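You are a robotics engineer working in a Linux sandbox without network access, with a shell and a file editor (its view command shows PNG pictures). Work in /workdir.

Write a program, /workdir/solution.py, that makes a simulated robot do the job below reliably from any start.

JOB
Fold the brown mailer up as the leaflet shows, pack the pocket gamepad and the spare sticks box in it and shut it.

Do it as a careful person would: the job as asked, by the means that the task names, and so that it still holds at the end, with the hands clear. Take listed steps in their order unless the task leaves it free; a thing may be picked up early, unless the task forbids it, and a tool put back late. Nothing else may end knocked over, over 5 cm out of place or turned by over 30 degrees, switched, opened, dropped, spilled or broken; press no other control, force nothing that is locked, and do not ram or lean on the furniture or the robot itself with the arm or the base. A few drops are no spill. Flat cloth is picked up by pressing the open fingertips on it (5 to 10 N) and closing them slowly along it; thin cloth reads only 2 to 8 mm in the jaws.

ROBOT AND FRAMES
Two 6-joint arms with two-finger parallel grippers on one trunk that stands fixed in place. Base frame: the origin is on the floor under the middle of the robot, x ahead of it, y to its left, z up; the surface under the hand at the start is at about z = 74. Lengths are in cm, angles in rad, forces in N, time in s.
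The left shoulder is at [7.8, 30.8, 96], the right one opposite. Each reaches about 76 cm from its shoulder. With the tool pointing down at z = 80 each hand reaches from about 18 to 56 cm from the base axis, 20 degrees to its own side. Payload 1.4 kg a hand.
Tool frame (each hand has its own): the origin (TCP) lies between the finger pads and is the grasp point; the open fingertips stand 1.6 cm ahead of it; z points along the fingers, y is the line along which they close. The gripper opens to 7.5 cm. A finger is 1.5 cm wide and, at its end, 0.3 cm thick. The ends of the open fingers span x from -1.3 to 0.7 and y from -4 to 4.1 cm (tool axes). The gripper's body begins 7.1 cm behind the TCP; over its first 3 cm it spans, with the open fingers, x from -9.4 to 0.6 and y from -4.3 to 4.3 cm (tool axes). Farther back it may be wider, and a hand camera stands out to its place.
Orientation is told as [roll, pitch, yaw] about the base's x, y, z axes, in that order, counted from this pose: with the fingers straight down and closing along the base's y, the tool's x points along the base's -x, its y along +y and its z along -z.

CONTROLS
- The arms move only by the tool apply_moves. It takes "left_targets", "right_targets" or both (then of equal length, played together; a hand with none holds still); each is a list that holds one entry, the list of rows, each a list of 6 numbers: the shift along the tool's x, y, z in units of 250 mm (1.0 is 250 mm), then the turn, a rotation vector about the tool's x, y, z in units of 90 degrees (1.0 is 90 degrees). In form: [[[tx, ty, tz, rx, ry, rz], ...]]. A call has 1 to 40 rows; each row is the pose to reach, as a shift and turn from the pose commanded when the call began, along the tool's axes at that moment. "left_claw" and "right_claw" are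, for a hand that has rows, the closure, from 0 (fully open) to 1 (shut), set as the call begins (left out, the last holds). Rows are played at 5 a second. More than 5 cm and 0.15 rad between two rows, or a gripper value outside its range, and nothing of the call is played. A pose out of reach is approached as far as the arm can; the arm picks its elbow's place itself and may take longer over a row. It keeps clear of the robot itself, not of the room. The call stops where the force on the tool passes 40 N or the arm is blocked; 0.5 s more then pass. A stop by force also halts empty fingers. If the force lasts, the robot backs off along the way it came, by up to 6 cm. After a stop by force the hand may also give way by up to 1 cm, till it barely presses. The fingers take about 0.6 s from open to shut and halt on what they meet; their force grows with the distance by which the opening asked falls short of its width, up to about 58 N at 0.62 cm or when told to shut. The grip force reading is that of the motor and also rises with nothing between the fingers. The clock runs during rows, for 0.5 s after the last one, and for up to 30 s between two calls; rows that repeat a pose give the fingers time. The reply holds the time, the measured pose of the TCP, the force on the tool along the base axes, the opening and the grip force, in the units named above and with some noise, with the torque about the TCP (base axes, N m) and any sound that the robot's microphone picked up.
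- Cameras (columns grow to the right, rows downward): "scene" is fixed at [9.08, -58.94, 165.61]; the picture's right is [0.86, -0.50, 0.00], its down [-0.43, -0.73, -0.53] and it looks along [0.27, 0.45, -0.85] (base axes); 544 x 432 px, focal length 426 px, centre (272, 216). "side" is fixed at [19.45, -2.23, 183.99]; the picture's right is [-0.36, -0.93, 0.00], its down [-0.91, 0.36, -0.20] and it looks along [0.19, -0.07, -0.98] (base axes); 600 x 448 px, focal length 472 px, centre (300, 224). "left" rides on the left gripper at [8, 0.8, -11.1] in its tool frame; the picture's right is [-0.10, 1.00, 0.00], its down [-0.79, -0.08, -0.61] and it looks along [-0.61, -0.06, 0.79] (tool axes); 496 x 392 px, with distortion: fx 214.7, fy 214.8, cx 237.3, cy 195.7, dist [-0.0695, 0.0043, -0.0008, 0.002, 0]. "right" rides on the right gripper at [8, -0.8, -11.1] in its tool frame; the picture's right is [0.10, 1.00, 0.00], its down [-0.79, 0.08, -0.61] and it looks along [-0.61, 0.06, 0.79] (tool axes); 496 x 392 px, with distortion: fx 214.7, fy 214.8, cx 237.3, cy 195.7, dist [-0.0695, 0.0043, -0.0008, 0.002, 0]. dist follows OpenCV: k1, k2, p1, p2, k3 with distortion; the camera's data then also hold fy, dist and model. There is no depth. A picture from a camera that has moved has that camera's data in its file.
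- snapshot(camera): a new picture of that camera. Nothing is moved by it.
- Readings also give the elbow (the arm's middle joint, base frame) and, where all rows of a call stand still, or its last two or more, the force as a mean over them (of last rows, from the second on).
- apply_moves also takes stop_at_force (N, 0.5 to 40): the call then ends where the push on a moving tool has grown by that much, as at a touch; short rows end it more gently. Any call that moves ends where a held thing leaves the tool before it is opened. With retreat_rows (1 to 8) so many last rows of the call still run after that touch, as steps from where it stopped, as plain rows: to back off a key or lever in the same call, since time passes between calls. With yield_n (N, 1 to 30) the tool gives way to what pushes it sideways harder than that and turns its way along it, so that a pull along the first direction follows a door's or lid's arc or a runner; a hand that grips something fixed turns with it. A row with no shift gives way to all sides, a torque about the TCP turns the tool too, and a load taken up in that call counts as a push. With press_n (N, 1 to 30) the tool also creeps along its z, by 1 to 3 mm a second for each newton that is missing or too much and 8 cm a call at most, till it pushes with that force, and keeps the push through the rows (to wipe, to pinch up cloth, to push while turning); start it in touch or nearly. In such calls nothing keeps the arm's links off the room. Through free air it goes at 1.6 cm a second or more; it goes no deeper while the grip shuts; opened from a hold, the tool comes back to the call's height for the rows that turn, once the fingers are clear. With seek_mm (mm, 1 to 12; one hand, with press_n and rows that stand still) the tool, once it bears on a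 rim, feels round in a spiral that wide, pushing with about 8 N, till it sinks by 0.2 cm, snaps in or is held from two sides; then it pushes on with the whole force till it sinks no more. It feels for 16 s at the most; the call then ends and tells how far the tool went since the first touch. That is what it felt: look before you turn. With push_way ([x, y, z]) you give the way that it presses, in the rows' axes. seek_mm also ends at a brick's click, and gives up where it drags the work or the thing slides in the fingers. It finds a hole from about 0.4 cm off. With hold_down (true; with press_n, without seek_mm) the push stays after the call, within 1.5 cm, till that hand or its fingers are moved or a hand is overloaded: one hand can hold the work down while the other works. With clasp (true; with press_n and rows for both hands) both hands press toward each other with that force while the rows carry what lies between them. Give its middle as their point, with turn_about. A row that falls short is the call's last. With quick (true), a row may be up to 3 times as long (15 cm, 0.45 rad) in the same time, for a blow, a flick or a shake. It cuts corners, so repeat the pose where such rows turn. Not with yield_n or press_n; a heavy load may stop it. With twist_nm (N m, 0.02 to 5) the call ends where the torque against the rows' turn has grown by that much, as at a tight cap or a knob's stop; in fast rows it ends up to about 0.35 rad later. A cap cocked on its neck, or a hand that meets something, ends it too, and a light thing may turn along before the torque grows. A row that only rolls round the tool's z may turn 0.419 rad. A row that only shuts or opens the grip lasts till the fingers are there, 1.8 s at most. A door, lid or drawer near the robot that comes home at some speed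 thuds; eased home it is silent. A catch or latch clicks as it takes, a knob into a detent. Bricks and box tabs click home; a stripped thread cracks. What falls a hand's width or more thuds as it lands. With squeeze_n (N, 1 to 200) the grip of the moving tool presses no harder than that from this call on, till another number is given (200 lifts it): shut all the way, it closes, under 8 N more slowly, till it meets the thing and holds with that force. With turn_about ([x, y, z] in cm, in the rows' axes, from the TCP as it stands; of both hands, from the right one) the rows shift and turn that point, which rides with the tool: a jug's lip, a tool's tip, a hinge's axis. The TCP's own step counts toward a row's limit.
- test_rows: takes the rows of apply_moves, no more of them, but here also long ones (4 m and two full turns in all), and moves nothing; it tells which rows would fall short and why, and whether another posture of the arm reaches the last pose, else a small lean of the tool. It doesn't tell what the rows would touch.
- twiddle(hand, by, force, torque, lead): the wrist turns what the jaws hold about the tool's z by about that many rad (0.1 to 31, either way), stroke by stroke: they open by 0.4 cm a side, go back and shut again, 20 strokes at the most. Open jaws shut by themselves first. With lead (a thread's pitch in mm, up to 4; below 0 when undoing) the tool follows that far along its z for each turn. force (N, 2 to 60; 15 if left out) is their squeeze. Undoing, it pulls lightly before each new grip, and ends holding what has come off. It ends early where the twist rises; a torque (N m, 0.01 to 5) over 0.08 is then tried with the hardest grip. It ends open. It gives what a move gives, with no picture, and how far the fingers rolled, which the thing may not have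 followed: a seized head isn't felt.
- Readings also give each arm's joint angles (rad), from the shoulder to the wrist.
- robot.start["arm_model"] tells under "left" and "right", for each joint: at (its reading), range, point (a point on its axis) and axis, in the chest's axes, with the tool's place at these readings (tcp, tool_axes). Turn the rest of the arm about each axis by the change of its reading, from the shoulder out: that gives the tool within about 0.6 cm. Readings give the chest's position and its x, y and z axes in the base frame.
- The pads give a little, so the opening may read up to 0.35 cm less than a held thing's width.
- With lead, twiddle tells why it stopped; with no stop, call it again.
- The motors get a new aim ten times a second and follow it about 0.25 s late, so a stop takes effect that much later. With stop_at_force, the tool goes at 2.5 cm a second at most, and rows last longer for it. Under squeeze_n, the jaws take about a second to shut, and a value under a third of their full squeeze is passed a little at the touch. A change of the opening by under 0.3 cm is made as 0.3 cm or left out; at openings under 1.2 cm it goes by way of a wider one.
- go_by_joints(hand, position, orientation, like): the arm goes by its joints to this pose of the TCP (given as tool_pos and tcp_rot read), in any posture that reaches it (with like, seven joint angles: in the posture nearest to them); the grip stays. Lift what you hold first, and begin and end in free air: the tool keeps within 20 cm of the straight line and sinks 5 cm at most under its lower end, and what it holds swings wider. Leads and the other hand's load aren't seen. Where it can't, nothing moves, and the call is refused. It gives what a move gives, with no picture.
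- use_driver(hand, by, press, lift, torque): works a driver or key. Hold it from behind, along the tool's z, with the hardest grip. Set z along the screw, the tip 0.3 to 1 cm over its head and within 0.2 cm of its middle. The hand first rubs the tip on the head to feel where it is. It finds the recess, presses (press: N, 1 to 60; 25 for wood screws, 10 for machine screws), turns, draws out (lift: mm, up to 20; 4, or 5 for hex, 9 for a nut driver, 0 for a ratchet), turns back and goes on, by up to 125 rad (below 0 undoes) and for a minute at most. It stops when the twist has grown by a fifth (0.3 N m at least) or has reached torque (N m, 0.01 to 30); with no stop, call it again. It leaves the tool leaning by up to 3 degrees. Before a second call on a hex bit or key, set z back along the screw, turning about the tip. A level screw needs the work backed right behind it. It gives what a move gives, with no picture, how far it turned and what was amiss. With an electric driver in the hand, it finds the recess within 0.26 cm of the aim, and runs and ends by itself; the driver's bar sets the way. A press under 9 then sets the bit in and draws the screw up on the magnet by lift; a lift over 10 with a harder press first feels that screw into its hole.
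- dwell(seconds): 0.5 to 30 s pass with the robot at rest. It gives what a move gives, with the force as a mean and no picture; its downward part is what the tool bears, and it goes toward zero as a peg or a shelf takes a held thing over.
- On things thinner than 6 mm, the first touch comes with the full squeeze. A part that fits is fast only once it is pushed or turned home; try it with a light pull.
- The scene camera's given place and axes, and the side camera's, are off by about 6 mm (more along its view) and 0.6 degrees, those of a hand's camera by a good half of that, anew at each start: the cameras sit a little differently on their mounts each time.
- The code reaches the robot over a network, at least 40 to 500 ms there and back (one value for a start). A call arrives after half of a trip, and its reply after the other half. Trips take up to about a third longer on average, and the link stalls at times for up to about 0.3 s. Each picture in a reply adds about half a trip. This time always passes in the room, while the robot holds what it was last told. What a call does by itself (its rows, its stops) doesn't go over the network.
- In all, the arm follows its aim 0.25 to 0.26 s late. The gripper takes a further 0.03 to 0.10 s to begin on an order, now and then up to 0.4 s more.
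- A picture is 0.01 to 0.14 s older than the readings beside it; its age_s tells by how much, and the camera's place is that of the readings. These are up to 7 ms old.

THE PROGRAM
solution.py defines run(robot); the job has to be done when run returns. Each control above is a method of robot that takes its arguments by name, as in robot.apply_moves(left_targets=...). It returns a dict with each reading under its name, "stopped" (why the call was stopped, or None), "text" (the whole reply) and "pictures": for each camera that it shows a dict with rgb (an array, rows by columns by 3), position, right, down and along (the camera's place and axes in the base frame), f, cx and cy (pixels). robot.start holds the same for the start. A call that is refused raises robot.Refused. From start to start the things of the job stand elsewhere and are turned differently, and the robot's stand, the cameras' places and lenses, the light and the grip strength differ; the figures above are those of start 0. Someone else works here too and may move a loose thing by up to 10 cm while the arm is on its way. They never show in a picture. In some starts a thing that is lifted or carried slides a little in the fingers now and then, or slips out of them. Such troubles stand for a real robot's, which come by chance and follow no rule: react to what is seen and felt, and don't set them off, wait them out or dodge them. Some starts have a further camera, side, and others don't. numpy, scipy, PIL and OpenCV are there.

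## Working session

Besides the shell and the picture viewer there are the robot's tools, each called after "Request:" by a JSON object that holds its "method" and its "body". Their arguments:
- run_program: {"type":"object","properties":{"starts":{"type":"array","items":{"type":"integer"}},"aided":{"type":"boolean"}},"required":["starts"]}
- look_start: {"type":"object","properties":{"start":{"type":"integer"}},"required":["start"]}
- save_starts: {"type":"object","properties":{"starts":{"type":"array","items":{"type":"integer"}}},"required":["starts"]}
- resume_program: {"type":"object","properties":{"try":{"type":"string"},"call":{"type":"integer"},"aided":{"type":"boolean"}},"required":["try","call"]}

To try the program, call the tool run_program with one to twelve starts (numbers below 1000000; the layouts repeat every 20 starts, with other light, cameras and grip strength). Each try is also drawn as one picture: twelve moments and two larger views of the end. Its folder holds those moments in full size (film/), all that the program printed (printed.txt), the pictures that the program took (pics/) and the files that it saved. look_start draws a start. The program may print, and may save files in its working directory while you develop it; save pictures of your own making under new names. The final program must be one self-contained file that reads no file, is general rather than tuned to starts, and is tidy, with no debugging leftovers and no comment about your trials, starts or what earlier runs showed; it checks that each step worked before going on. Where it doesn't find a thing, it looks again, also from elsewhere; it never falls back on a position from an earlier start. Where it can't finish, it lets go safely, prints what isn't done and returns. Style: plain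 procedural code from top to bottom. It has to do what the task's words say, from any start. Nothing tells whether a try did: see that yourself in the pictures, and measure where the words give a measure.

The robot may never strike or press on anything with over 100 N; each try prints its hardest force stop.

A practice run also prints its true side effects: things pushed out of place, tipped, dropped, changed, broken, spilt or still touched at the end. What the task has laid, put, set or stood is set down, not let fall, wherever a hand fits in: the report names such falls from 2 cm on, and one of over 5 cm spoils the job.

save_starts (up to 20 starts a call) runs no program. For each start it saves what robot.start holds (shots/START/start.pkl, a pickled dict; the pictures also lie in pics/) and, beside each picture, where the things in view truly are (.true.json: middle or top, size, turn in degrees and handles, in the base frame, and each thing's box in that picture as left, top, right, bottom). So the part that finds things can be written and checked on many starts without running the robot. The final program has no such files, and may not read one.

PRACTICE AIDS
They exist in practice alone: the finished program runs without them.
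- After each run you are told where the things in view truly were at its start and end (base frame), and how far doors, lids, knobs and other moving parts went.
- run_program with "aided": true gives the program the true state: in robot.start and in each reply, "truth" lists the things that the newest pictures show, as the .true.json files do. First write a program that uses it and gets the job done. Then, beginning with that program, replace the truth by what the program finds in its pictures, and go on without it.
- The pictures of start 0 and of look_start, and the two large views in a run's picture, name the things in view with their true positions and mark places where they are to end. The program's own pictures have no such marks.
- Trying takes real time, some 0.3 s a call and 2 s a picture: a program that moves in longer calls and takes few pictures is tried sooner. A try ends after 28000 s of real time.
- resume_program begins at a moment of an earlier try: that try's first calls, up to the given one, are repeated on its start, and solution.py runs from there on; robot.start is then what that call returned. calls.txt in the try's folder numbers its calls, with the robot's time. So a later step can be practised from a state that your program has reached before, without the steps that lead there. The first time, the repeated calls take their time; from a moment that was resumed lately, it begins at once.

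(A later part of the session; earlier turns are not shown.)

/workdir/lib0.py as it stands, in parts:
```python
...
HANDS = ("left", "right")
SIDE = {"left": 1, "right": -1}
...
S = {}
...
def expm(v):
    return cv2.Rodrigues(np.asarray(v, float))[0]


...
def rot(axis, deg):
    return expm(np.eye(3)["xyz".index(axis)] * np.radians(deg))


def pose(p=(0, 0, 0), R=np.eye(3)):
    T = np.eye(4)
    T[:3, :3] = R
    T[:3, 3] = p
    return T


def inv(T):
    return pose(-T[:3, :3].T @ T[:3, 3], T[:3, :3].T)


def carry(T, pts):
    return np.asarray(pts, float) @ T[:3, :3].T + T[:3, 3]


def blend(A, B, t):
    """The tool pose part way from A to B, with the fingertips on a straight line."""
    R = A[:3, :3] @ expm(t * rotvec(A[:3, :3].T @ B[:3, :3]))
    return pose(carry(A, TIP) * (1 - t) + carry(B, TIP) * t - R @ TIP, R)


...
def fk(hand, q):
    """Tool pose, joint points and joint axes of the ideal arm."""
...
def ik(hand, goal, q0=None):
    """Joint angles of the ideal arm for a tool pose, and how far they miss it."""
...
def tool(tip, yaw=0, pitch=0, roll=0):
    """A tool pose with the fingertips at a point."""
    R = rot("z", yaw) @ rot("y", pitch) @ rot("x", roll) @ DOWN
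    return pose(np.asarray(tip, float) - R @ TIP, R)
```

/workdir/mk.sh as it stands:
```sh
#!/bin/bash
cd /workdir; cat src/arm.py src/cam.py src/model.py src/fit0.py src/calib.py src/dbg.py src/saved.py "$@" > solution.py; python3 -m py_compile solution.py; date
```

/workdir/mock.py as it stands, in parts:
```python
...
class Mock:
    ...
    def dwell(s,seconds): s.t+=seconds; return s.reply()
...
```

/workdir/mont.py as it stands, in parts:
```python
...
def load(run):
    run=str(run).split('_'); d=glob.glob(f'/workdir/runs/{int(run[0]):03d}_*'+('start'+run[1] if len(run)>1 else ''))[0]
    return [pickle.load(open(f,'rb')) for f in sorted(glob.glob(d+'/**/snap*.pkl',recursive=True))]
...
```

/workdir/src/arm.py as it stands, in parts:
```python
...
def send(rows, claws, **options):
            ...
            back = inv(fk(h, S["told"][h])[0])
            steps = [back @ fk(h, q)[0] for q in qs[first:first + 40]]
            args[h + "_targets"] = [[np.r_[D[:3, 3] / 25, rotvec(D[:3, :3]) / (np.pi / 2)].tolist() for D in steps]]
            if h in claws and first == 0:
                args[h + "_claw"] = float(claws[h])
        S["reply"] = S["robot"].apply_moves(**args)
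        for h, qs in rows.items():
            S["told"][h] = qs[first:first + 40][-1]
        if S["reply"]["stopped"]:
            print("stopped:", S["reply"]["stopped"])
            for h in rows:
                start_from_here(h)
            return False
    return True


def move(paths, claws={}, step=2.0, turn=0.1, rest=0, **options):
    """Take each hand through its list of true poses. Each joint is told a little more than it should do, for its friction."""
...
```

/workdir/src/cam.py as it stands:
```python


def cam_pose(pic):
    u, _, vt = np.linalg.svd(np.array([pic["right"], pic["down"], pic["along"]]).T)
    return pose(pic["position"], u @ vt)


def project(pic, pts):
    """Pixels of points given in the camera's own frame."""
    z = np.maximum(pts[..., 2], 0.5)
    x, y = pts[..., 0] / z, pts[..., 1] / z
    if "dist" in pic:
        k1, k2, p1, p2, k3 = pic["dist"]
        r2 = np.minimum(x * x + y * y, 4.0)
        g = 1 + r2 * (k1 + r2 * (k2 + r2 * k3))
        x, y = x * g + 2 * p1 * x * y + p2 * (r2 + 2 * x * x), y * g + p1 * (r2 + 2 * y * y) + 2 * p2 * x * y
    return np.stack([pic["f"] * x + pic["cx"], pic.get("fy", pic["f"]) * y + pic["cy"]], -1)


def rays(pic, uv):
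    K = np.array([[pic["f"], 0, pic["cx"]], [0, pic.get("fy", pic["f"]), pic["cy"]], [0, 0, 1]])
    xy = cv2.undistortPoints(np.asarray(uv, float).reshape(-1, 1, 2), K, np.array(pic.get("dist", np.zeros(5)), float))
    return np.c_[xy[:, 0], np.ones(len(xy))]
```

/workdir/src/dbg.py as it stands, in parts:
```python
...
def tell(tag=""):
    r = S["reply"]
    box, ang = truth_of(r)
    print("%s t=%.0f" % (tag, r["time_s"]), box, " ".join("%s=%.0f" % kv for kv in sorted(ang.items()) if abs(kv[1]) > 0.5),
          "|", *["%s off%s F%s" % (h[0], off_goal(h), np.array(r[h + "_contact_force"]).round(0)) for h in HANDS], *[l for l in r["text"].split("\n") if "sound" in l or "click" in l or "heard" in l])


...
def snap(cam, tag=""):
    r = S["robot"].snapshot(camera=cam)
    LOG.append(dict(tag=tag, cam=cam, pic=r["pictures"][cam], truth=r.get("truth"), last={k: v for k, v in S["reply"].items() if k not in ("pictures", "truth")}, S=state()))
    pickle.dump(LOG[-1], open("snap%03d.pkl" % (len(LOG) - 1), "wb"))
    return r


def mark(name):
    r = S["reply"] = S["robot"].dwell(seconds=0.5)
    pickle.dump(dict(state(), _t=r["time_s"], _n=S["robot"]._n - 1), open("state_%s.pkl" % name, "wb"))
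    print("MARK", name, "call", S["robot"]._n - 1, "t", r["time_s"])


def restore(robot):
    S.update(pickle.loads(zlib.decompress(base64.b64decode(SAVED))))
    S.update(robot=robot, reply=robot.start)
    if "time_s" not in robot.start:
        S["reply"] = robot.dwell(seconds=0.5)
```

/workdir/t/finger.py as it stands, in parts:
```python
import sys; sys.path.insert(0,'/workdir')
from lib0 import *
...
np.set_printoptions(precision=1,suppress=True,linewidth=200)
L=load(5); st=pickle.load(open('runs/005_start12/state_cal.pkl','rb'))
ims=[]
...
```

```bash
cd /workdir; cat > t/probe.py <<'EOF'
import sys; sys.path.insert(0,'/workdir')
from lib0 import *
import pickle,re,collections
np.set_printoptions(precision=1,suppress=True,linewidth=200)
S.update(pickle.load(open('runs/005_start12/state_cal.pkl','rb')))
out=pickle.load(open('runs/008_start12/probe.pkl','rb'))
print(collections.Counter((len(g),re.sub(r'[\d., ]+',' ',t)[:260]) for g,t in out).most_common(12))
n=0
for g,t in out:
    if len(g)==2 and 'every' not in t and n<4: print(t); n+=1
EOF
python3 t/probe.py
```

```text
[((2, 'every row is in reach'), 90), ((1, "left hand would fall short: row (row : the arm would meet the robot's body; short by cm and rad; no clear posture reaches the last pose from here)"), 76), ((1, "right hand would fall short: row (row : the arm would meet the robot's body; short by cm and rad; no clear posture reaches the last pose from here)"), 71), ((2, 'left hand would fall short: row (row : the arm would meet the other arm; short by cm and rad; another posture of the arm reaches the last pose)'), 20), ((2, "left hand would fall short: row (row : the arm would meet the robot's body; short by cm and rad; no clear posture reaches the last pose from here; it does with the tool turned by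 [- - ] rad about the base axes)"), 10), ((2, 'right hand would fall short: row (row : the arm would meet the other arm; short by cm and rad; another posture of the arm reaches the last pose)'), 9), ((2, "right hand would fall short: row (row : the arm would meet the robot's body; short by cm and rad; no clear posture reaches the last pose from here; it does with the tool turned by [- - ] rad about the base axes)"), 5), ((2, "left hand would fall short: row (row : the arm would meet the robot's body; short by cm and rad; no clear posture reaches the last pose from here)"), 3), ((2, "right hand would fall short: row (row : the arm would meet the robot's body; short by cm and rad; another posture of the arm reaches the last pose)"), 3), ((2, "right hand would fall short: row (row : the arm would meet the robot's body; short by cm and rad; no clear posture reaches the last pose from here; it does with the tool turned by [ - ] rad about the base axes)"), 3), ((1, 'right hand would fall short: row (row : joint at its end ( is at the shoulder); short by cm and rad; no clear posture reaches the last pose from here)'), 2), ((2, "right hand would fall short: row (row : the arm would meet the robot's body; short by cm and rad; no clear posture reaches the last pose from here; it does with the tool turned by [ ] rad about the base axes)"), 2)]
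left hand would fall short: row 1, 2, 3, 4, 5, 6, 7, 8, 9, 10, 11, 12, 13, 14, 15, 16, 17, 18, 19, 20, 21, 22, 23, 24, 25, 26, 27, 28, 29, 30, 31, 32, 33, 34, 35, 36 (row 1: the arm would meet the robot's body; short by 2.8 cm and 0.175 rad; no clear posture reaches the last pose from here; it does with the tool turned by [-0.192, 0.087, -0.157] rad about the base axes)
right hand would fall short: row 35 (row 35: the arm would meet the other arm; short by 0.5 cm and 0.0 rad; no clear posture reaches the last pose from here; it does with the tool turned by [0.157, -0.209, 0.0] rad about the base axes)
left hand would fall short: row 19 (row 19: the arm would meet the other arm; short by 0.3 cm and 0.0 rad; another posture of the arm reaches the last pose)
left hand would fall short: row 18 (row 18: the arm would meet the other arm; short by 0.5 cm and 0.0 rad; another posture of the arm reaches the last pose)
right hand would fall short: row 33 (row 33: the arm would meet the other arm; short by 0.5 cm and 0.0 rad; another posture of the arm reaches the last pose)
```

```bash
cd /workdir; cat > geo.py <<'EOF'
import numpy as np
from scipy.spatial import ConvexHull, cKDTree
import lib0 as L
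from lib0 import pose,carry,inv,fk,S,rot
def surf(V,d=0.5):
    V=np.array(V,float); out=[]
    for t in ConvexHull(V).simplices:
        a,b,c=V[t]; n=int(max(np.linalg.norm(a-b),np.linalg.norm(a-c),np.linalg.norm(b-c))/d)+1
        i,j=np.meshgrid(np.arange(n+1),np.arange(n+1)); k=i+j<=n
        out.append(a+np.outer(i[k]/n,b-a)+np.outer(j[k]/n,c-a))
    P=np.vstack(out); _,u=np.unique(np.round(P/(d*0.8)).astype(int),axis=0,return_index=True)
    return np.vstack([P[u],V])
def box(x,y,z): return [(a,b,c) for a in x for b in y for c in z]
def cyl(ax,c,r,lo,hi):
    t=np.arange(12)*np.pi/6; o=[]
    for e in (lo,hi):
        P=np.zeros((12,3)); P[:,(ax+1)%3]=r*np.cos(t); P[:,(ax+2)%3]=r*np.sin(t); P[:,ax]=e; o.append(P+c)
    return np.vstack(o)
FING=[[(.55,0,1.6),(-.5,0,1.6),(.55,.2,1.6),(-.5,.2,1.6),(.6,0,-1),(.6,.7,-1),(-2.5,0,-1),(-2.5,.3,-1)],
      [(.6,0,-1),(.6,.7,-1),(-2.5,0,-1),(-2.5,.3,-1),(.6,0,-5.2),(.6,2.5,-5.2),(-5.6,0,-5.2),(-5.6,2.2,-5.2)],
      box((-9,.6),(0,2.5),(-5.2,-6.3))]
BODY={'plate':box((-8.6,-.3),(-4.2,4.2),(-6.8,-8.8)),'motor':cyl(2,(-4.4,0,0),2.9,-8.8,-19.3),
      'stick':box((-2,8.5),(-.5,.5),(-11.8,-12.8))}
def camera(h): return carry(pose((8.9,.8*L.SIDE[h],-12.2),rot('y',-37.6)),box((-1.25,1.25),(-1.25,1.25),(-1.25,1.25)))
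L5={'j6':cyl(0,(0,0,-7.4),3,3.5,8.6),'j5':cyl(1,(0,0,0),3.1,-3.6,3.6),'neck':box((-1,4.5),(-3,3),(0,-4.5))}
FORE={'fore':box((0,22),(-3.2,3.2),(-2.3,2.3))}
_c={}
def pieces(h,q,opening=0.0,T=None):
    N,p,a=fk(h,q)
    G=np.eye(4) if T is None else T@inv(N)
    out={}
    for k,V in enumerate(FING):
        for s in (1,-1): out['f%d%+d'%(k,s)]=(N@pose((0,s*opening/2,0),np.diag([1,s,1])),V)
    for k,V in BODY.items(): out[k]=(N,V)
    out['cam'+h[0]]=(N,camera(h))
    x=a[4]*L.SIDE[h]; y=a[3]; F=pose(p[3],np.c_[x,y,np.cross(x,y)])
    for k,V in L5.items(): out[k]=(F,V)
    x=p[2]-p[3]; x/=np.linalg.norm(x); x=L.expm(a[3]*0.2)@x
    out['fore']=(pose(p[3],np.c_[x,y,np.cross(x,y)]),FORE['fore'])
    return {k:(G@F,V) for k,(F,V) in out.items()}
def cloud(h,q,opening=0.0,T=None):
    P=[];N=[]
    for k,(F,V) in pieces(h,q,opening,T).items():
        if k not in _c: _c[k]=surf(V,0.3 if k[:2]=='f0' else 0.6)
        P.append(carry(F,_c[k])); N+=[k]*len(_c[k])
    return np.vstack(P),np.array(N)
def arm_gap(A,B):
    d,i=cKDTree(B[0]).query(A[0],distance_upper_bound=8); k=np.argmin(d)
    return (d[k],A[1][k],B[1][i[k]]) if np.isfinite(d[k]) else (8,'','')
TR=[14.0,83.0,90.0]
def trunk_gap(A,TR=TR):
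    P=A[0]; d=np.hypot(np.maximum(P[:,0]-TR[0],0),np.maximum(np.maximum(TR[1]-P[:,2],P[:,2]-TR[2]),0)); k=np.argmin(d)
    return d[k],A[1][k]
EOF
cat > t/probe2.py <<'EOF'
import sys; sys.path.insert(0,'/workdir')
from lib0 import *
from geo import *
import pickle,re,collections
from scipy.optimize import minimize
np.set_printoptions(precision=1,suppress=True,linewidth=200)
S.update(pickle.load(open('runs/005_start12/state_cal.pkl','rb')))
out=pickle.load(open('runs/008_start12/probe.pkl','rb'))
tr=[];aa=[];free=[]
for g,t in out:
    m=re.search(r'\(row (\d+): ([^;]*); short by ([\d.]+)',t)
    if len(g)==1 and m and 'body' in m[2] and int(m[1])>2:
        h=list(g)[0]; k=int(m[1])-1; T=blend(g[h][k],g[h][k-1],min(1,float(m[3])/0.68))
        tr.append(cloud(h,ik(h,T)[0],7.5))
    if len(g)==2 and m and 'other' in m[2] and int(m[1])>2:
        k=int(m[1])-1
        aa.append(arm_gap(*[cloud(h,ik(h,blend(g[h][k],g[h][k-1],0.5))[0],7.5) for h in HANDS]))
    if len(g)==2 and not m: free.append(arm_gap(*[cloud(h,ik(h,g[h][-1])[0],7.5) for h in HANDS]))
print(sorted([(round(float(a),1),str(b),str(c)) for a,b,c in aa])); print(sorted([(round(float(a),1),str(b),str(c)) for a,b,c in free])[:12])
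for mg in (1,2,3):
    o=minimize(lambda x:np.mean([abs(trunk_gap(A,x)[0]-mg) for A in tr]),[12.5,83,90],method='Nelder-Mead',options=dict(maxfev=120))
    print(mg,o.x,o.fun)
    d=collections.defaultdict(list)
    for A in tr: a,b=trunk_gap(A,o.x); d[str(b)].append(a)
    print({k:(len(v),np.percentile(v,[0,50,100])) for k,v in d.items()})
EOF
python3 t/probe2.py
```

```text
[(0.0, 'f1+1', 'motor'), (0.0, 'f1-1', 'f0-1'), (0.0, 'f1-1', 'f1-1'), (0.0, 'f2-1', 'plate'), (0.0, 'plate', 'f2+1'), (0.1, 'caml', 'plate'), (0.1, 'f0+1', 'f2+1'), (0.1, 'f0-1', 'plate'), (0.1, 'f1-1', 'f2+1'), (0.1, 'f2+1', 'f2+1'), (0.1, 'f2-1', 'f2+1'), (0.1, 'f2-1', 'motor'), (0.1, 'f2-1', 'plate'), (0.1, 'motor', 'f2+1'), (0.1, 'plate', 'f0+1'), (0.1, 'plate', 'f1-1'), (0.2, 'f2-1', 'plate'), (0.2, 'plate', 'f0+1'), (0.3, 'f2-1', 'f2+1'), (0.3, 'j6', 'neck'), (0.6, 'j6', 'neck'), (0.7, 'plate', 'f2-1'), (0.9, 'j6', 'j6'), (0.9, 'plate', 'f2+1'), (0.9, 'plate', 'j6'), (1.0, 'j6', 'j6'), (1.1, 'f2-1', 'j6'), (1.2, 'f2+1', 'j6'), (1.2, 'j6', 'j6'), (1.3, 'j6', 'plate'), (1.7, 'j6', 'j5'), (1.8, 'plate', 'j6')]
[(0.0, 'caml', 'motor'), (0.0, 'f0+1', 'f1+1'), (0.0, 'f1+1', 'f1+1'), (0.0, 'f1+1', 'motor'), (0.0, 'f1+1', 'motor'), (0.0, 'f1+1', 'plate'), (0.0, 'f1-1', 'f0-1'), (0.0, 'f1-1', 'f1+1'), (0.0, 'f1-1', 'f2-1'), (0.0, 'f1-1', 'f2-1'), (0.0, 'f1-1', 'motor'), (0.0, 'f2+1', 'plate')]
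1 [15.5 71.7 85.1] 0.2751452377276564
{'f1+1': (14, array([0.7, 1.1, 1.6])), 'f0-1': (28, array([0. , 1.1, 3.9])), 'camr': (21, array([0.2, 0.6, 2.6])), 'f2+1': (15, array([0.7, 1. , 1.4])), 'caml': (14, array([0. , 0.4, 0.8])), 'f2-1': (24, array([0.7, 1. , 1.3])), 'f1-1': (12, array([0.7, 1.1, 1.2])), 'f0+1': (14, array([0.4, 1.1, 1.2])), 'motor': (2, array([1. , 1.1, 1.1])), 'plate': (1, array([1.3, 1.3, 1.3]))}
2 [14.5 79.7 84.4] 0.2553307537058165
{'f1+1': (12, array([1.8, 2.1, 2.6])), 'f0-1': (26, array([1.8, 2.1, 5. ])), 'camr': (24, array([1.1, 1.6, 3.3])), 'f2+1': (15, array([1.7, 2. , 2.4])), 'caml': (16, array([1.1, 1.4, 2. ])), 'f2-1': (24, array([1.6, 1.9, 2.3])), 'f1-1': (11, array([1.8, 2. , 2.3])), 'f0+1': (15, array([1.8, 2.1, 2.2])), 'motor': (2, array([2.2, 2.2, 2.3]))}
3 [13.6 80.5 83.6] 0.28888828520606663
{'f1+1': (15, array([2.8, 3.2, 3.7])), 'f0-1': (27, array([2.8, 3. , 6.2])), 'camr': (24, array([2. , 2.5, 4.1])), 'f2+1': (14, array([2.6, 3. , 3.6])), 'caml': (16, array([2.1, 2.5, 3.2])), 'f2-1': (23, array([2.6, 3. , 3.5])), 'f1-1': (10, array([2.9, 3.1, 3.5])), 'f0+1': (13, array([2.8, 3.1, 3.4])), 'plate': (1, array([3.4, 3.4, 3.4])), 'motor': (2, array([3.4, 3.5, 3.6]))}
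```

```bash
cd /workdir; sed -i 's/TR=\[14.0,83.0,90.0\]/TR=[15.5,78.5,85.3]/' geo.py
python3 - <<'EOF'
s=open('src/arm.py').read()
s=s.replace('''        if S["reply"]["stopped"]:
            print("stopped:", S["reply"]["stopped"])
''','''        short = [line for line in S["reply"]["text"].split("\\n") if "out of reach" in line]
        if S["reply"]["stopped"] or short:
            print("move cut short:", S["reply"]["stopped"] or short[0])
''')
open('src/arm.py','w').write(s)
s=open('mock.py').read()
s+='''
import geo,lib0
lib0.S.update(S)
bad={}
for n,q,op in m.trace:
    C={h:geo.cloud(h,q[h],op[h]) for h in HANDS}
    for h in HANDS:
        d,k=geo.trunk_gap(C[h]); key=(n,h+' trunk')
        if d<1.8 and d<bad.get(key,(9,))[0]: bad[key]=(round(float(d),1),str(k))
        k=(C[h][0][:,2]<75)&~np.char.startswith(C[h][1],'f0')&~np.char.startswith(C[h][1],'f1')
        if k.any(): bad[(n,h+' table')]=(round(float(C[h][0][k,2].min()-74),1),str(C[h][1][k][0]))
    d,a,b=geo.arm_gap(C['left'],C['right'])
    if d<2 and d<bad.get((n,'arms'),(9,))[0]: bad[(n,'arms')]=(round(float(d),1),str(a),str(b))
for k,v in bad.items(): print('  NEAR',k,v)
'''
open('mock.py','w').write(s)
EOF
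cat > src/e5.py <<'EOF'


import time
def run(robot):
    restore(robot)
    B = S["box"]
    t0 = time.time()
    def L(y, z, roll=-20):
        return B @ tool((0, y, z), 0, 0, roll)
    move({"right": [B @ tool((0, 3, 4), 30, -25)], "left": [L(24, 4)]}, {"left": 1, "right": 1}, step=4, turn=0.13)
    move({"right": [B @ tool((0, 3, -1.5), 30, -25)], "left": [L(23.8, -0.15)]})
    snap("left"); tell("down")
    move({"left": [L(22.0, -0.15)]}, step=0.7)
    tell("push")
    def at(a, r):
        return L(16.5 + r * np.cos(np.radians(a)), r * np.sin(np.radians(a)))
    for a in (5, 12, 25, 45):
        move({"left": [at(a, 5.4)]}, step=0.5)
        tell("arc %d" % a)
    snap("left"); snap("scene")
    move({"left": [at(45, 9)]})
    tell("released")
    S["reply"] = robot.dwell(seconds=2); tell("later")
    mark("a")
    print(time.time() - t0)
EOF
./mk.sh src/e5.py; python3 mock.py
```

```text
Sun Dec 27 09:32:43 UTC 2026
mock ok: time 16 calls 15
left min [0.02 0.09 2.15 0.31 1.26 0.09] max [0.16 0.54 2.26 0.91 1.53 0.24]
right min [0.32 0.08 1.92 0.07 1.56 0.24] max [0.91 0.7  2.16 0.87 1.7  0.34]
```

Request:
{"method": "resume_program", "body": {"try": "005_start12", "call": 41, "aided": true}}

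```text
start 12: the program ran to its end; ended at 62 s after 13 calls; force stops 1, the hardest at 40 N; side effects: none; picture: runs/009_start12/film.png
truly, at the start (base frame, cm): brown mailer middle [32.8, -0.5, 74.1], turned -87.0 degrees; pocket gamepad middle [43.8, 21.8, 74.8], turned -158.0 degrees; brown mailer inside top [33.2, -0.5, 74.3], turned -87.0 degrees; spare sticks box middle [45.4, -32.0, 75.0], turned -119.0 degrees; brown mailer right wall top middle [33.5, -17.0, 74.1], turned to 0.0 degrees (shut 90.0, open 0.0); brown mailer right inner wall middle [33.6, -20.4, 74.1], turned to 0.0 degrees (shut 90.0, open 0.0); brown mailer left wall top middle [32.0, 15.9, 74.1], turned to 0.0 degrees (shut 90.0, open 0.0); brown mailer right outer wall middle [33.3, -13.5, 74.1], turned to -0.0 degrees (shut 90.0, open 0.0); brown mailer left inner wall middle [31.9, 19.4, 74.1], turned to 0.0 degrees (shut 90.0, open 0.0); brown mailer left outer wall middle [32.2, 12.5, 74.1], turned to -0.0 degrees (shut 90.0, open 0.0); brown mailer left back ear middle [40.9, 11.8, 74.1], turned to 0.0 degrees (shut 90.0, open 0.0); brown mailer right back ear middle [41.9, -12.1, 74.1], turned to 0.0 degrees (shut 90.0, open 0.0); brown mailer right front ear middle [24.6, -12.9, 74.1], turned to -0.0 degrees (shut 90.0, open 0.0); brown mailer left front ear middle [23.6, 11.1, 74.1], turned to -0.0 degrees (shut 90.0, open 0.0); brown mailer left lid wing middle [49.8, 11.3, 74.1], turned to 0.0 degrees (shut 90.0, open 0.0); brown mailer right lid wing middle [50.7, -10.8, 74.1], turned to 0.0 degrees (shut 90.0, open 0.0)
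truly, at the end (base frame, cm): brown mailer middle [32.9, -0.9, 74.2], turned -87.0 degrees; pocket gamepad middle [43.8, 21.8, 74.8], turned -158.0 degrees; brown mailer inside top [33.3, -0.9, 74.3], turned -87.0 degrees; spare sticks box middle [45.4, -32.0, 75.0], turned -119.0 degrees; brown mailer front wall middle [24.1, -1.3, 74.2], turned to 0.0 degrees (shut 90.0, open 0.0); brown mailer left inner wall middle [31.9, 19.0, 74.2], turned to -0.0 degrees (shut 90.0, open 0.0); brown mailer back wall middle [41.7, -0.5, 74.2], turned to -0.0 degrees (shut 90.0, open 0.0); brown mailer left outer wall middle [32.3, 12.1, 74.2], turned to -0.0 degrees (shut 90.0, open 0.0); brown mailer left wall top middle [32.1, 15.6, 74.1], turned to 0.0 degrees (shut 90.0, open 0.0); brown mailer left front ear middle [23.7, 10.7, 74.2], turned to 0.0 degrees (shut 90.0, open 0.0); brown mailer left back ear middle [41.0, 11.5, 74.2], turned to 0.0 degrees (shut 90.0, open 0.0); brown mailer right outer wall middle [33.5, -13.9, 74.2], turned to 0.0 degrees (shut 90.0, open 0.0); brown mailer right front ear middle [24.8, -13.3, 74.2], turned to 0.0 degrees (shut 90.0, open 0.0); brown mailer right back ear middle [42.1, -12.5, 74.2], turned to 0.0 degrees (shut 90.0, open 0.0); brown mailer lid middle [50.3, 0.0, 74.2], turned to 0.0 degrees (shut 90.0, open 0.0); brown mailer right wall top middle [33.7, -17.4, 74.2], turned to -0.0 degrees (shut 90.0, open 0.0)
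truly, parts that move: brown mailer right wall top turns from 90 (shut) to 0 (open) degrees: 0 at the start, 0 to 0 on the way, -0 at the end; brown mailer right inner wall turns from 90 (shut) to 0 (open) degrees: 0 at the start, 0 to 0 on the way, 0 at the end; brown mailer left wall top turns from 90 (shut) to 0 (open) degrees: 0 at the start, 0 to 0 on the way, 0 at the end; brown mailer right outer wall turns from 90 (shut) to 0 (open) degrees: -0 at the start, -0 to -0 on the way, 0 at the end; brown mailer left inner wall turns from 90 (shut) to 0 (open) degrees: 0 at the start, 0 to 0 on the way, -0 at the end; brown mailer left outer wall turns from 90 (shut) to 0 (open) degrees: -0 at the start, -0 to 0.1 on the way, -0 at the end; brown mailer left back ear turns from 90 (shut) to 0 (open) degrees: 0 at the start, 0 to 0 on the way, 0 at the end; brown mailer right back ear turns from 90 (shut) to 0 (open) degrees: 0 at the start, 0 to 0 on the way, 0 at the end
move cut short: stopped in row 3 (right hand): the force on the tool passed its limit at 40 N (the readings are from after the stop); the commanded pose is now the measured one
down t=48 [32.8 -0.5 74.2  3.   0. ]  | l off[0. 0. 0.] F[ 1.  0. -1.] r off[0. 0. 0.] F[ 1. -0. -0.]
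push t=50 [32.9 -0.8 74.2  3.   0. ]  | l off[-0.07  0.35  0.48] F[-1.  3.  7.] r off[ 0.04 -0.03  0.  ] F[-1. -1.  0.]
arc 5 t=51 [32.9 -0.9 74.2  3.   0. ]  | l off[0.19 0.03 0.3 ] F[ 1. -0. -1.] r off[ 0.04 -0.03  0.  ] F[ 1. -1.  0.]
arc 12 t=52 [32.9 -0.9 74.2  3.   0. ]  | l off[0.5  0.08 0.21] F[ 0. -0. -2.] r off[ 0.04 -0.03  0.  ] F[1. 0. 1.]
arc 25 t=54 [32.9 -0.9 74.2  3.   0. ]  | l off[ 0.46 -0.03  0.23] F[ 1.  2. -2.] r off[ 0.04 -0.03  0.  ] F[-1. -0. -1.]
arc 45 t=56 [32.9 -0.9 74.2  3.   0. ]  | l off[0.29 0.03 0.3 ] F[-1.  1. -2.] r off[ 0.04 -0.03  0.  ] F[-0.  0.  0.]
released t=58 [32.9 -0.9 74.2  3.   0. ]  | l off[ 0.37 -0.13  0.23] F[-1. -1. -2.] r off[ 0.04 -0.03  0.  ] F[0. 1. 0.]
later t=60 [32.9 -0.9 74.2  3.   0. ]  | l off[ 0.41 -0.13  0.25] F[ 1. -1. -2.] r off[ 0.04 -0.03  0.  ] F[-1. -0. -0.]
MARK a call 13 t 61.7
27.723605394363403
```

```bash
cd /workdir && ls && ls src runs && cat mk.sh && cat src/arm.py
```

```text
__pycache__
geo.py
lib0.py
mk.sh
mock.py
mont.py
pics
runs
shots
solution.py
src
st.py
start0
t
runs:
002_start0
003_start0
004_start12
004_start14
005_start12
006_start12
007_start12
008_start12
009_start12

src:
arm.py
base.py
calib.py
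cam.py
dbg.py
e2.py
e3.py
e4.py
e5.py
e6.py
fit0.py
model.py
saved.py
#!/bin/bash
cd /workdir; cat src/arm.py src/cam.py src/model.py src/fit0.py src/calib.py src/dbg.py src/saved.py "$@" > solution.py; python3 -m py_compile solution.py; date
import numpy as np
import cv2
from scipy.spatial.transform import Rotation

HANDS = ("left", "right")
SIDE = {"left": 1, "right": -1}
DOWN = np.diag([-1.0, 1.0, -1.0])
TIP = np.array([0.0, 0.0, 1.6])
JOINTS = [0, 1, 3, 4, 5, 6]
S = {}


class GiveUp(Exception):
    pass


def expm(v):
    return cv2.Rodrigues(np.asarray(v, float))[0]


def rotvec(R):
    return Rotation.from_matrix(R).as_rotvec()


def rot(axis, deg):
    return expm(np.eye(3)["xyz".index(axis)] * np.radians(deg))


def pose(p=(0, 0, 0), R=np.eye(3)):
    T = np.eye(4)
    T[:3, :3] = R
    T[:3, 3] = p
    return T


def inv(T):
    return pose(-T[:3, :3].T @ T[:3, 3], T[:3, :3].T)


def carry(T, pts):
    return np.asarray(pts, float) @ T[:3, :3].T + T[:3, 3]


def blend(A, B, t):
    """The tool pose part way from A to B, with the fingertips on a straight line."""
    R = A[:3, :3] @ expm(t * rotvec(A[:3, :3].T @ B[:3, :3]))
    return pose(carry(A, TIP) * (1 - t) + carry(B, TIP) * t - R @ TIP, R)


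def square(R):
    u, _, vt = np.linalg.svd(R)
    return u @ vt


def read_pose(r, hand):
    return pose(r[hand + "_tool_pos"], Rotation.from_euler("xyz", r[hand + "_tcp_rot"]).as_matrix() @ DOWN)


def fk(hand, q):
    """Tool pose, joint points and joint axes of the ideal arm."""
    m = S["arm"][hand]
    T = pose(S["chest"])
    pts, axes = [], []
    for k in range(6):
        p, a = m["point"][k], m["axis"][k]
        pts.append(T[:3, :3] @ p + T[:3, 3])
        axes.append(T[:3, :3] @ a)
        R = expm(a * (q[k] - m["at"][k]))
        T = T @ pose(p - R @ p, R)
    return T @ m["tool"], np.array(pts), np.array(axes)


def ik(hand, goal, q0=None):
    """Joint angles of the ideal arm for a tool pose, and how far they miss it."""
    lim = S["arm"][hand]["range"]
    if q0 is None:
        w = carry(goal, [-4.4, 0, -16.6]) - S["chest"] - S["arm"][hand]["point"][0]
        q0 = [-SIDE[hand] * np.arctan2(w[1], w[0]), 0.6, 1.7, 0.5, 1.57, 0.0]
    q = np.array(q0, float)
    for _ in range(40):
        T, pts, axes = fk(hand, q)
        e = np.r_[goal[:3, 3] - T[:3, 3], 15 * rotvec(goal[:3, :3] @ T[:3, :3].T)]
        if np.linalg.norm(e) < 0.005:
            break
        J = np.vstack([np.cross(axes, T[:3, 3] - pts).T, 15 * axes.T])
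        d = np.linalg.solve(J.T @ J + 0.5 * np.eye(6), J.T @ e)
        q = np.clip(q + d * min(1, 0.5 / (np.abs(d).max() + 1e-9)), lim[:, 0], lim[:, 1])
    return q, np.linalg.norm(e)


def weight_torques(hand, q):
    T, p, a = fk(hand, q)
    places = np.array([p[0], (p[1] + p[2]) / 2, (p[2] + p[3]) / 2, (p[3] + p[4]) / 2, carry(T, [-4.4, 0, -15]), carry(T, [-3.5, 0, -9])])
    kg = np.array([0, 1.4, 1.0, 0.45, 0.4, 0.65])
    levers = np.array([kg[j:] @ (places[j:] - p[j]) for j in range(6)]) / 100
    return np.sum(a * np.cross(levers, [0, 0, -9.81]), 1)


# An arm's errors: joint offsets, sag per N m, backlash (all in degrees), shift and turn of its foot, turn of its camera.
ERROR_MEAN = np.r_[np.zeros(6), 0, 0.05, 0.08, 0.5, 0.6, 0.1, 0.17, 0.06, 0.03, 0.01, 0.05, 0.02, np.zeros(12)]
ERROR_SPREAD = np.r_[1, 1, 1, 2, 3, 3, 0.01, 0.05, 0.08, 0.12, 0.25, 0.1, [0.04] * 6, [0.7] * 3, [0.5] * 3, [0.4] * 3, [0.05] * 3]


def joint_errors(hand, q, lean, p):
    return np.radians(p[:6] + p[6:12] * weight_torques(hand, q) + p[12:18] * lean)


def foot_error(p):
    at = np.array([30.0, 0, 75])
    R = expm(np.radians(p[21:24]))
    return pose(at + p[18:21] - R @ at, R)


def true_pose(hand, q, lean=0.0, p=None):
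    """Where the tool truly is at these joint readings; lean is the side of the backlash that each joint is on."""
    p = S["errors"][hand] if p is None else p
    return foot_error(p) @ fk(hand, q + joint_errors(hand, q, lean, p))[0]


def joints_for(hand, T, q0=None):
    """The joint readings at which the tool truly is at T."""
    p = S["errors"][hand]
    q, miss = ik(hand, inv(foot_error(p)) @ T, q0)
    return q - joint_errors(hand, q, 0.0, p), miss


def joints(hand):
    return np.array(S["reply"][hand + "_joint angles"])[JOINTS]


def leaning(hand):
    return np.clip((joints(hand) - S["told"][hand]) / np.radians(0.2), -1, 1)


def where(hand):
    return true_pose(hand, joints(hand), leaning(hand))


def begin(robot):
    r = robot.start
    S.update(robot=robot, chest=np.array(r["chest position"]), reply=r, arm={}, errors={}, told={}, aim={}, goal={}, way={}, drag={})
    for h in HANDS:
        m = r["arm_model"][h]
        axes = np.array(m["axis"])[JOINTS]
        S["arm"][h] = dict(at=np.array(m["at"])[JOINTS], point=np.array(m["point"])[JOINTS], range=np.array(m["range"])[JOINTS],
                           axis=axes / np.linalg.norm(axes, axis=1)[:, None], tool=pose(m["tcp"], square(np.array(m["tool_axes"]).T)))
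        S["errors"][h] = ERROR_MEAN.copy()
        S["drag"][h] = np.radians([0.22, 0.85, 0.55, 0.55, 0.42, 0.36])
        start_from_here(h)


def start_from_here(hand):
    S["told"][hand] = S["aim"][hand] = joints(hand)
    S["way"][hand] = np.zeros(6)
    S["goal"][hand] = where(hand)


def jump(hand, T):
    """Go through free air to a pose, by the joints."""
    q, miss = joints_for(hand, T)
    if miss > 0.3:
        raise GiveUp("the %s hand can't reach %s" % (hand, T[:3, 3].round()))
    N = fk(hand, q)[0]
    S["reply"] = S["robot"].go_by_joints(
        hand=hand, position=N[:3, 3].tolist(), like=np.insert(q, 2, 0).tolist(),
        orientation=Rotation.from_matrix(N[:3, :3] @ DOWN).as_euler("xyz").tolist())
    S["told"][hand] = S["aim"][hand] = q
    S["way"][hand] = np.zeros(6)
    S["goal"][hand] = T.copy()


def send(rows, claws, **options):
    """Play rows of joint angles, the same number for each hand."""
    rows = {h: [S["told"][h]] + list(qs) for h, qs in rows.items()}
    total = 0
    while total < len(next(iter(rows.values()))) - 1:
        steps = [inv(fk(h, qs[total])[0]) @ fk(h, qs[total + 1])[0] for h, qs in rows.items()]
        if any(np.linalg.norm(D[:3, 3]) > 4.9 or np.linalg.norm(rotvec(D[:3, :3])) > 0.147 for D in steps):
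            for qs in rows.values():
                qs.insert(total + 1, (qs[total] + qs[total + 1]) / 2)
        else:
            total += 1
    rows = {h: qs[1:] for h, qs in rows.items()}
    for first in range(0, total, 40):
        args = dict(options)
        for h, qs in rows.items():
            back = inv(fk(h, S["told"][h])[0])
            steps = [back @ fk(h, q)[0] for q in qs[first:first + 40]]
            args[h + "_targets"] = [[np.r_[D[:3, 3] / 25, rotvec(D[:3, :3]) / (np.pi / 2)].tolist() for D in steps]]
            if h in claws and first == 0:
                args[h + "_claw"] = float(claws[h])
        S["reply"] = S["robot"].apply_moves(**args)
        for h, qs in rows.items():
            S["told"][h] = qs[first:first + 40][-1]
        short = [line for line in S["reply"]["text"].split("\n") if "out of reach" in line]
        if S["reply"]["stopped"] or short:
            print("move cut short:", S["reply"]["stopped"] or short[0])
            for h in rows:
                start_from_here(h)
            return False
    return True


def move(paths, claws={}, step=2.0, turn=0.1, rest=0, **options):
    """Take each hand through its list of true poses. Each joint is told a little more than it should do, for its friction."""
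    count = max(len(p) for p in paths.values())
    ways = {h: [S["goal"][h]] + list(p) + [p[-1]] * (count - len(p)) for h, p in paths.items()}
    rows = {h: [] for h in paths}
    for i in range(count):
        parts = 1
        for w in ways.values():
            D = inv(w[i]) @ w[i + 1]
            parts = max(parts, int(np.ceil(np.linalg.norm(D[:3, 3]) / step)), int(np.ceil(np.linalg.norm(rotvec(D[:3, :3])) / turn)))
        for h, w in ways.items():
            for j in range(parts):
                T = blend(w[i], w[i + 1], (j + 1) / parts)
                q, miss = joints_for(h, T, S["aim"][h])
                if miss > 0.5:
                    raise GiveUp("the %s hand can't reach %s" % (h, T[:3, 3].round()))
                S["way"][h] = np.clip(S["way"][h] + (q - S["aim"][h]) / np.radians(0.08), -1, 1)
                S["aim"][h], S["goal"][h] = q, T
                rows[h].append(q + S["way"][h] * (S["drag"][h] + np.radians(S["errors"][h][12:18])))
    return send({h: qs + [qs[-1]] * rest for h, qs in rows.items()}, claws, **options)


def off_goal(hand):
    return carry(where(hand), TIP) - carry(S["goal"][hand], TIP)
```

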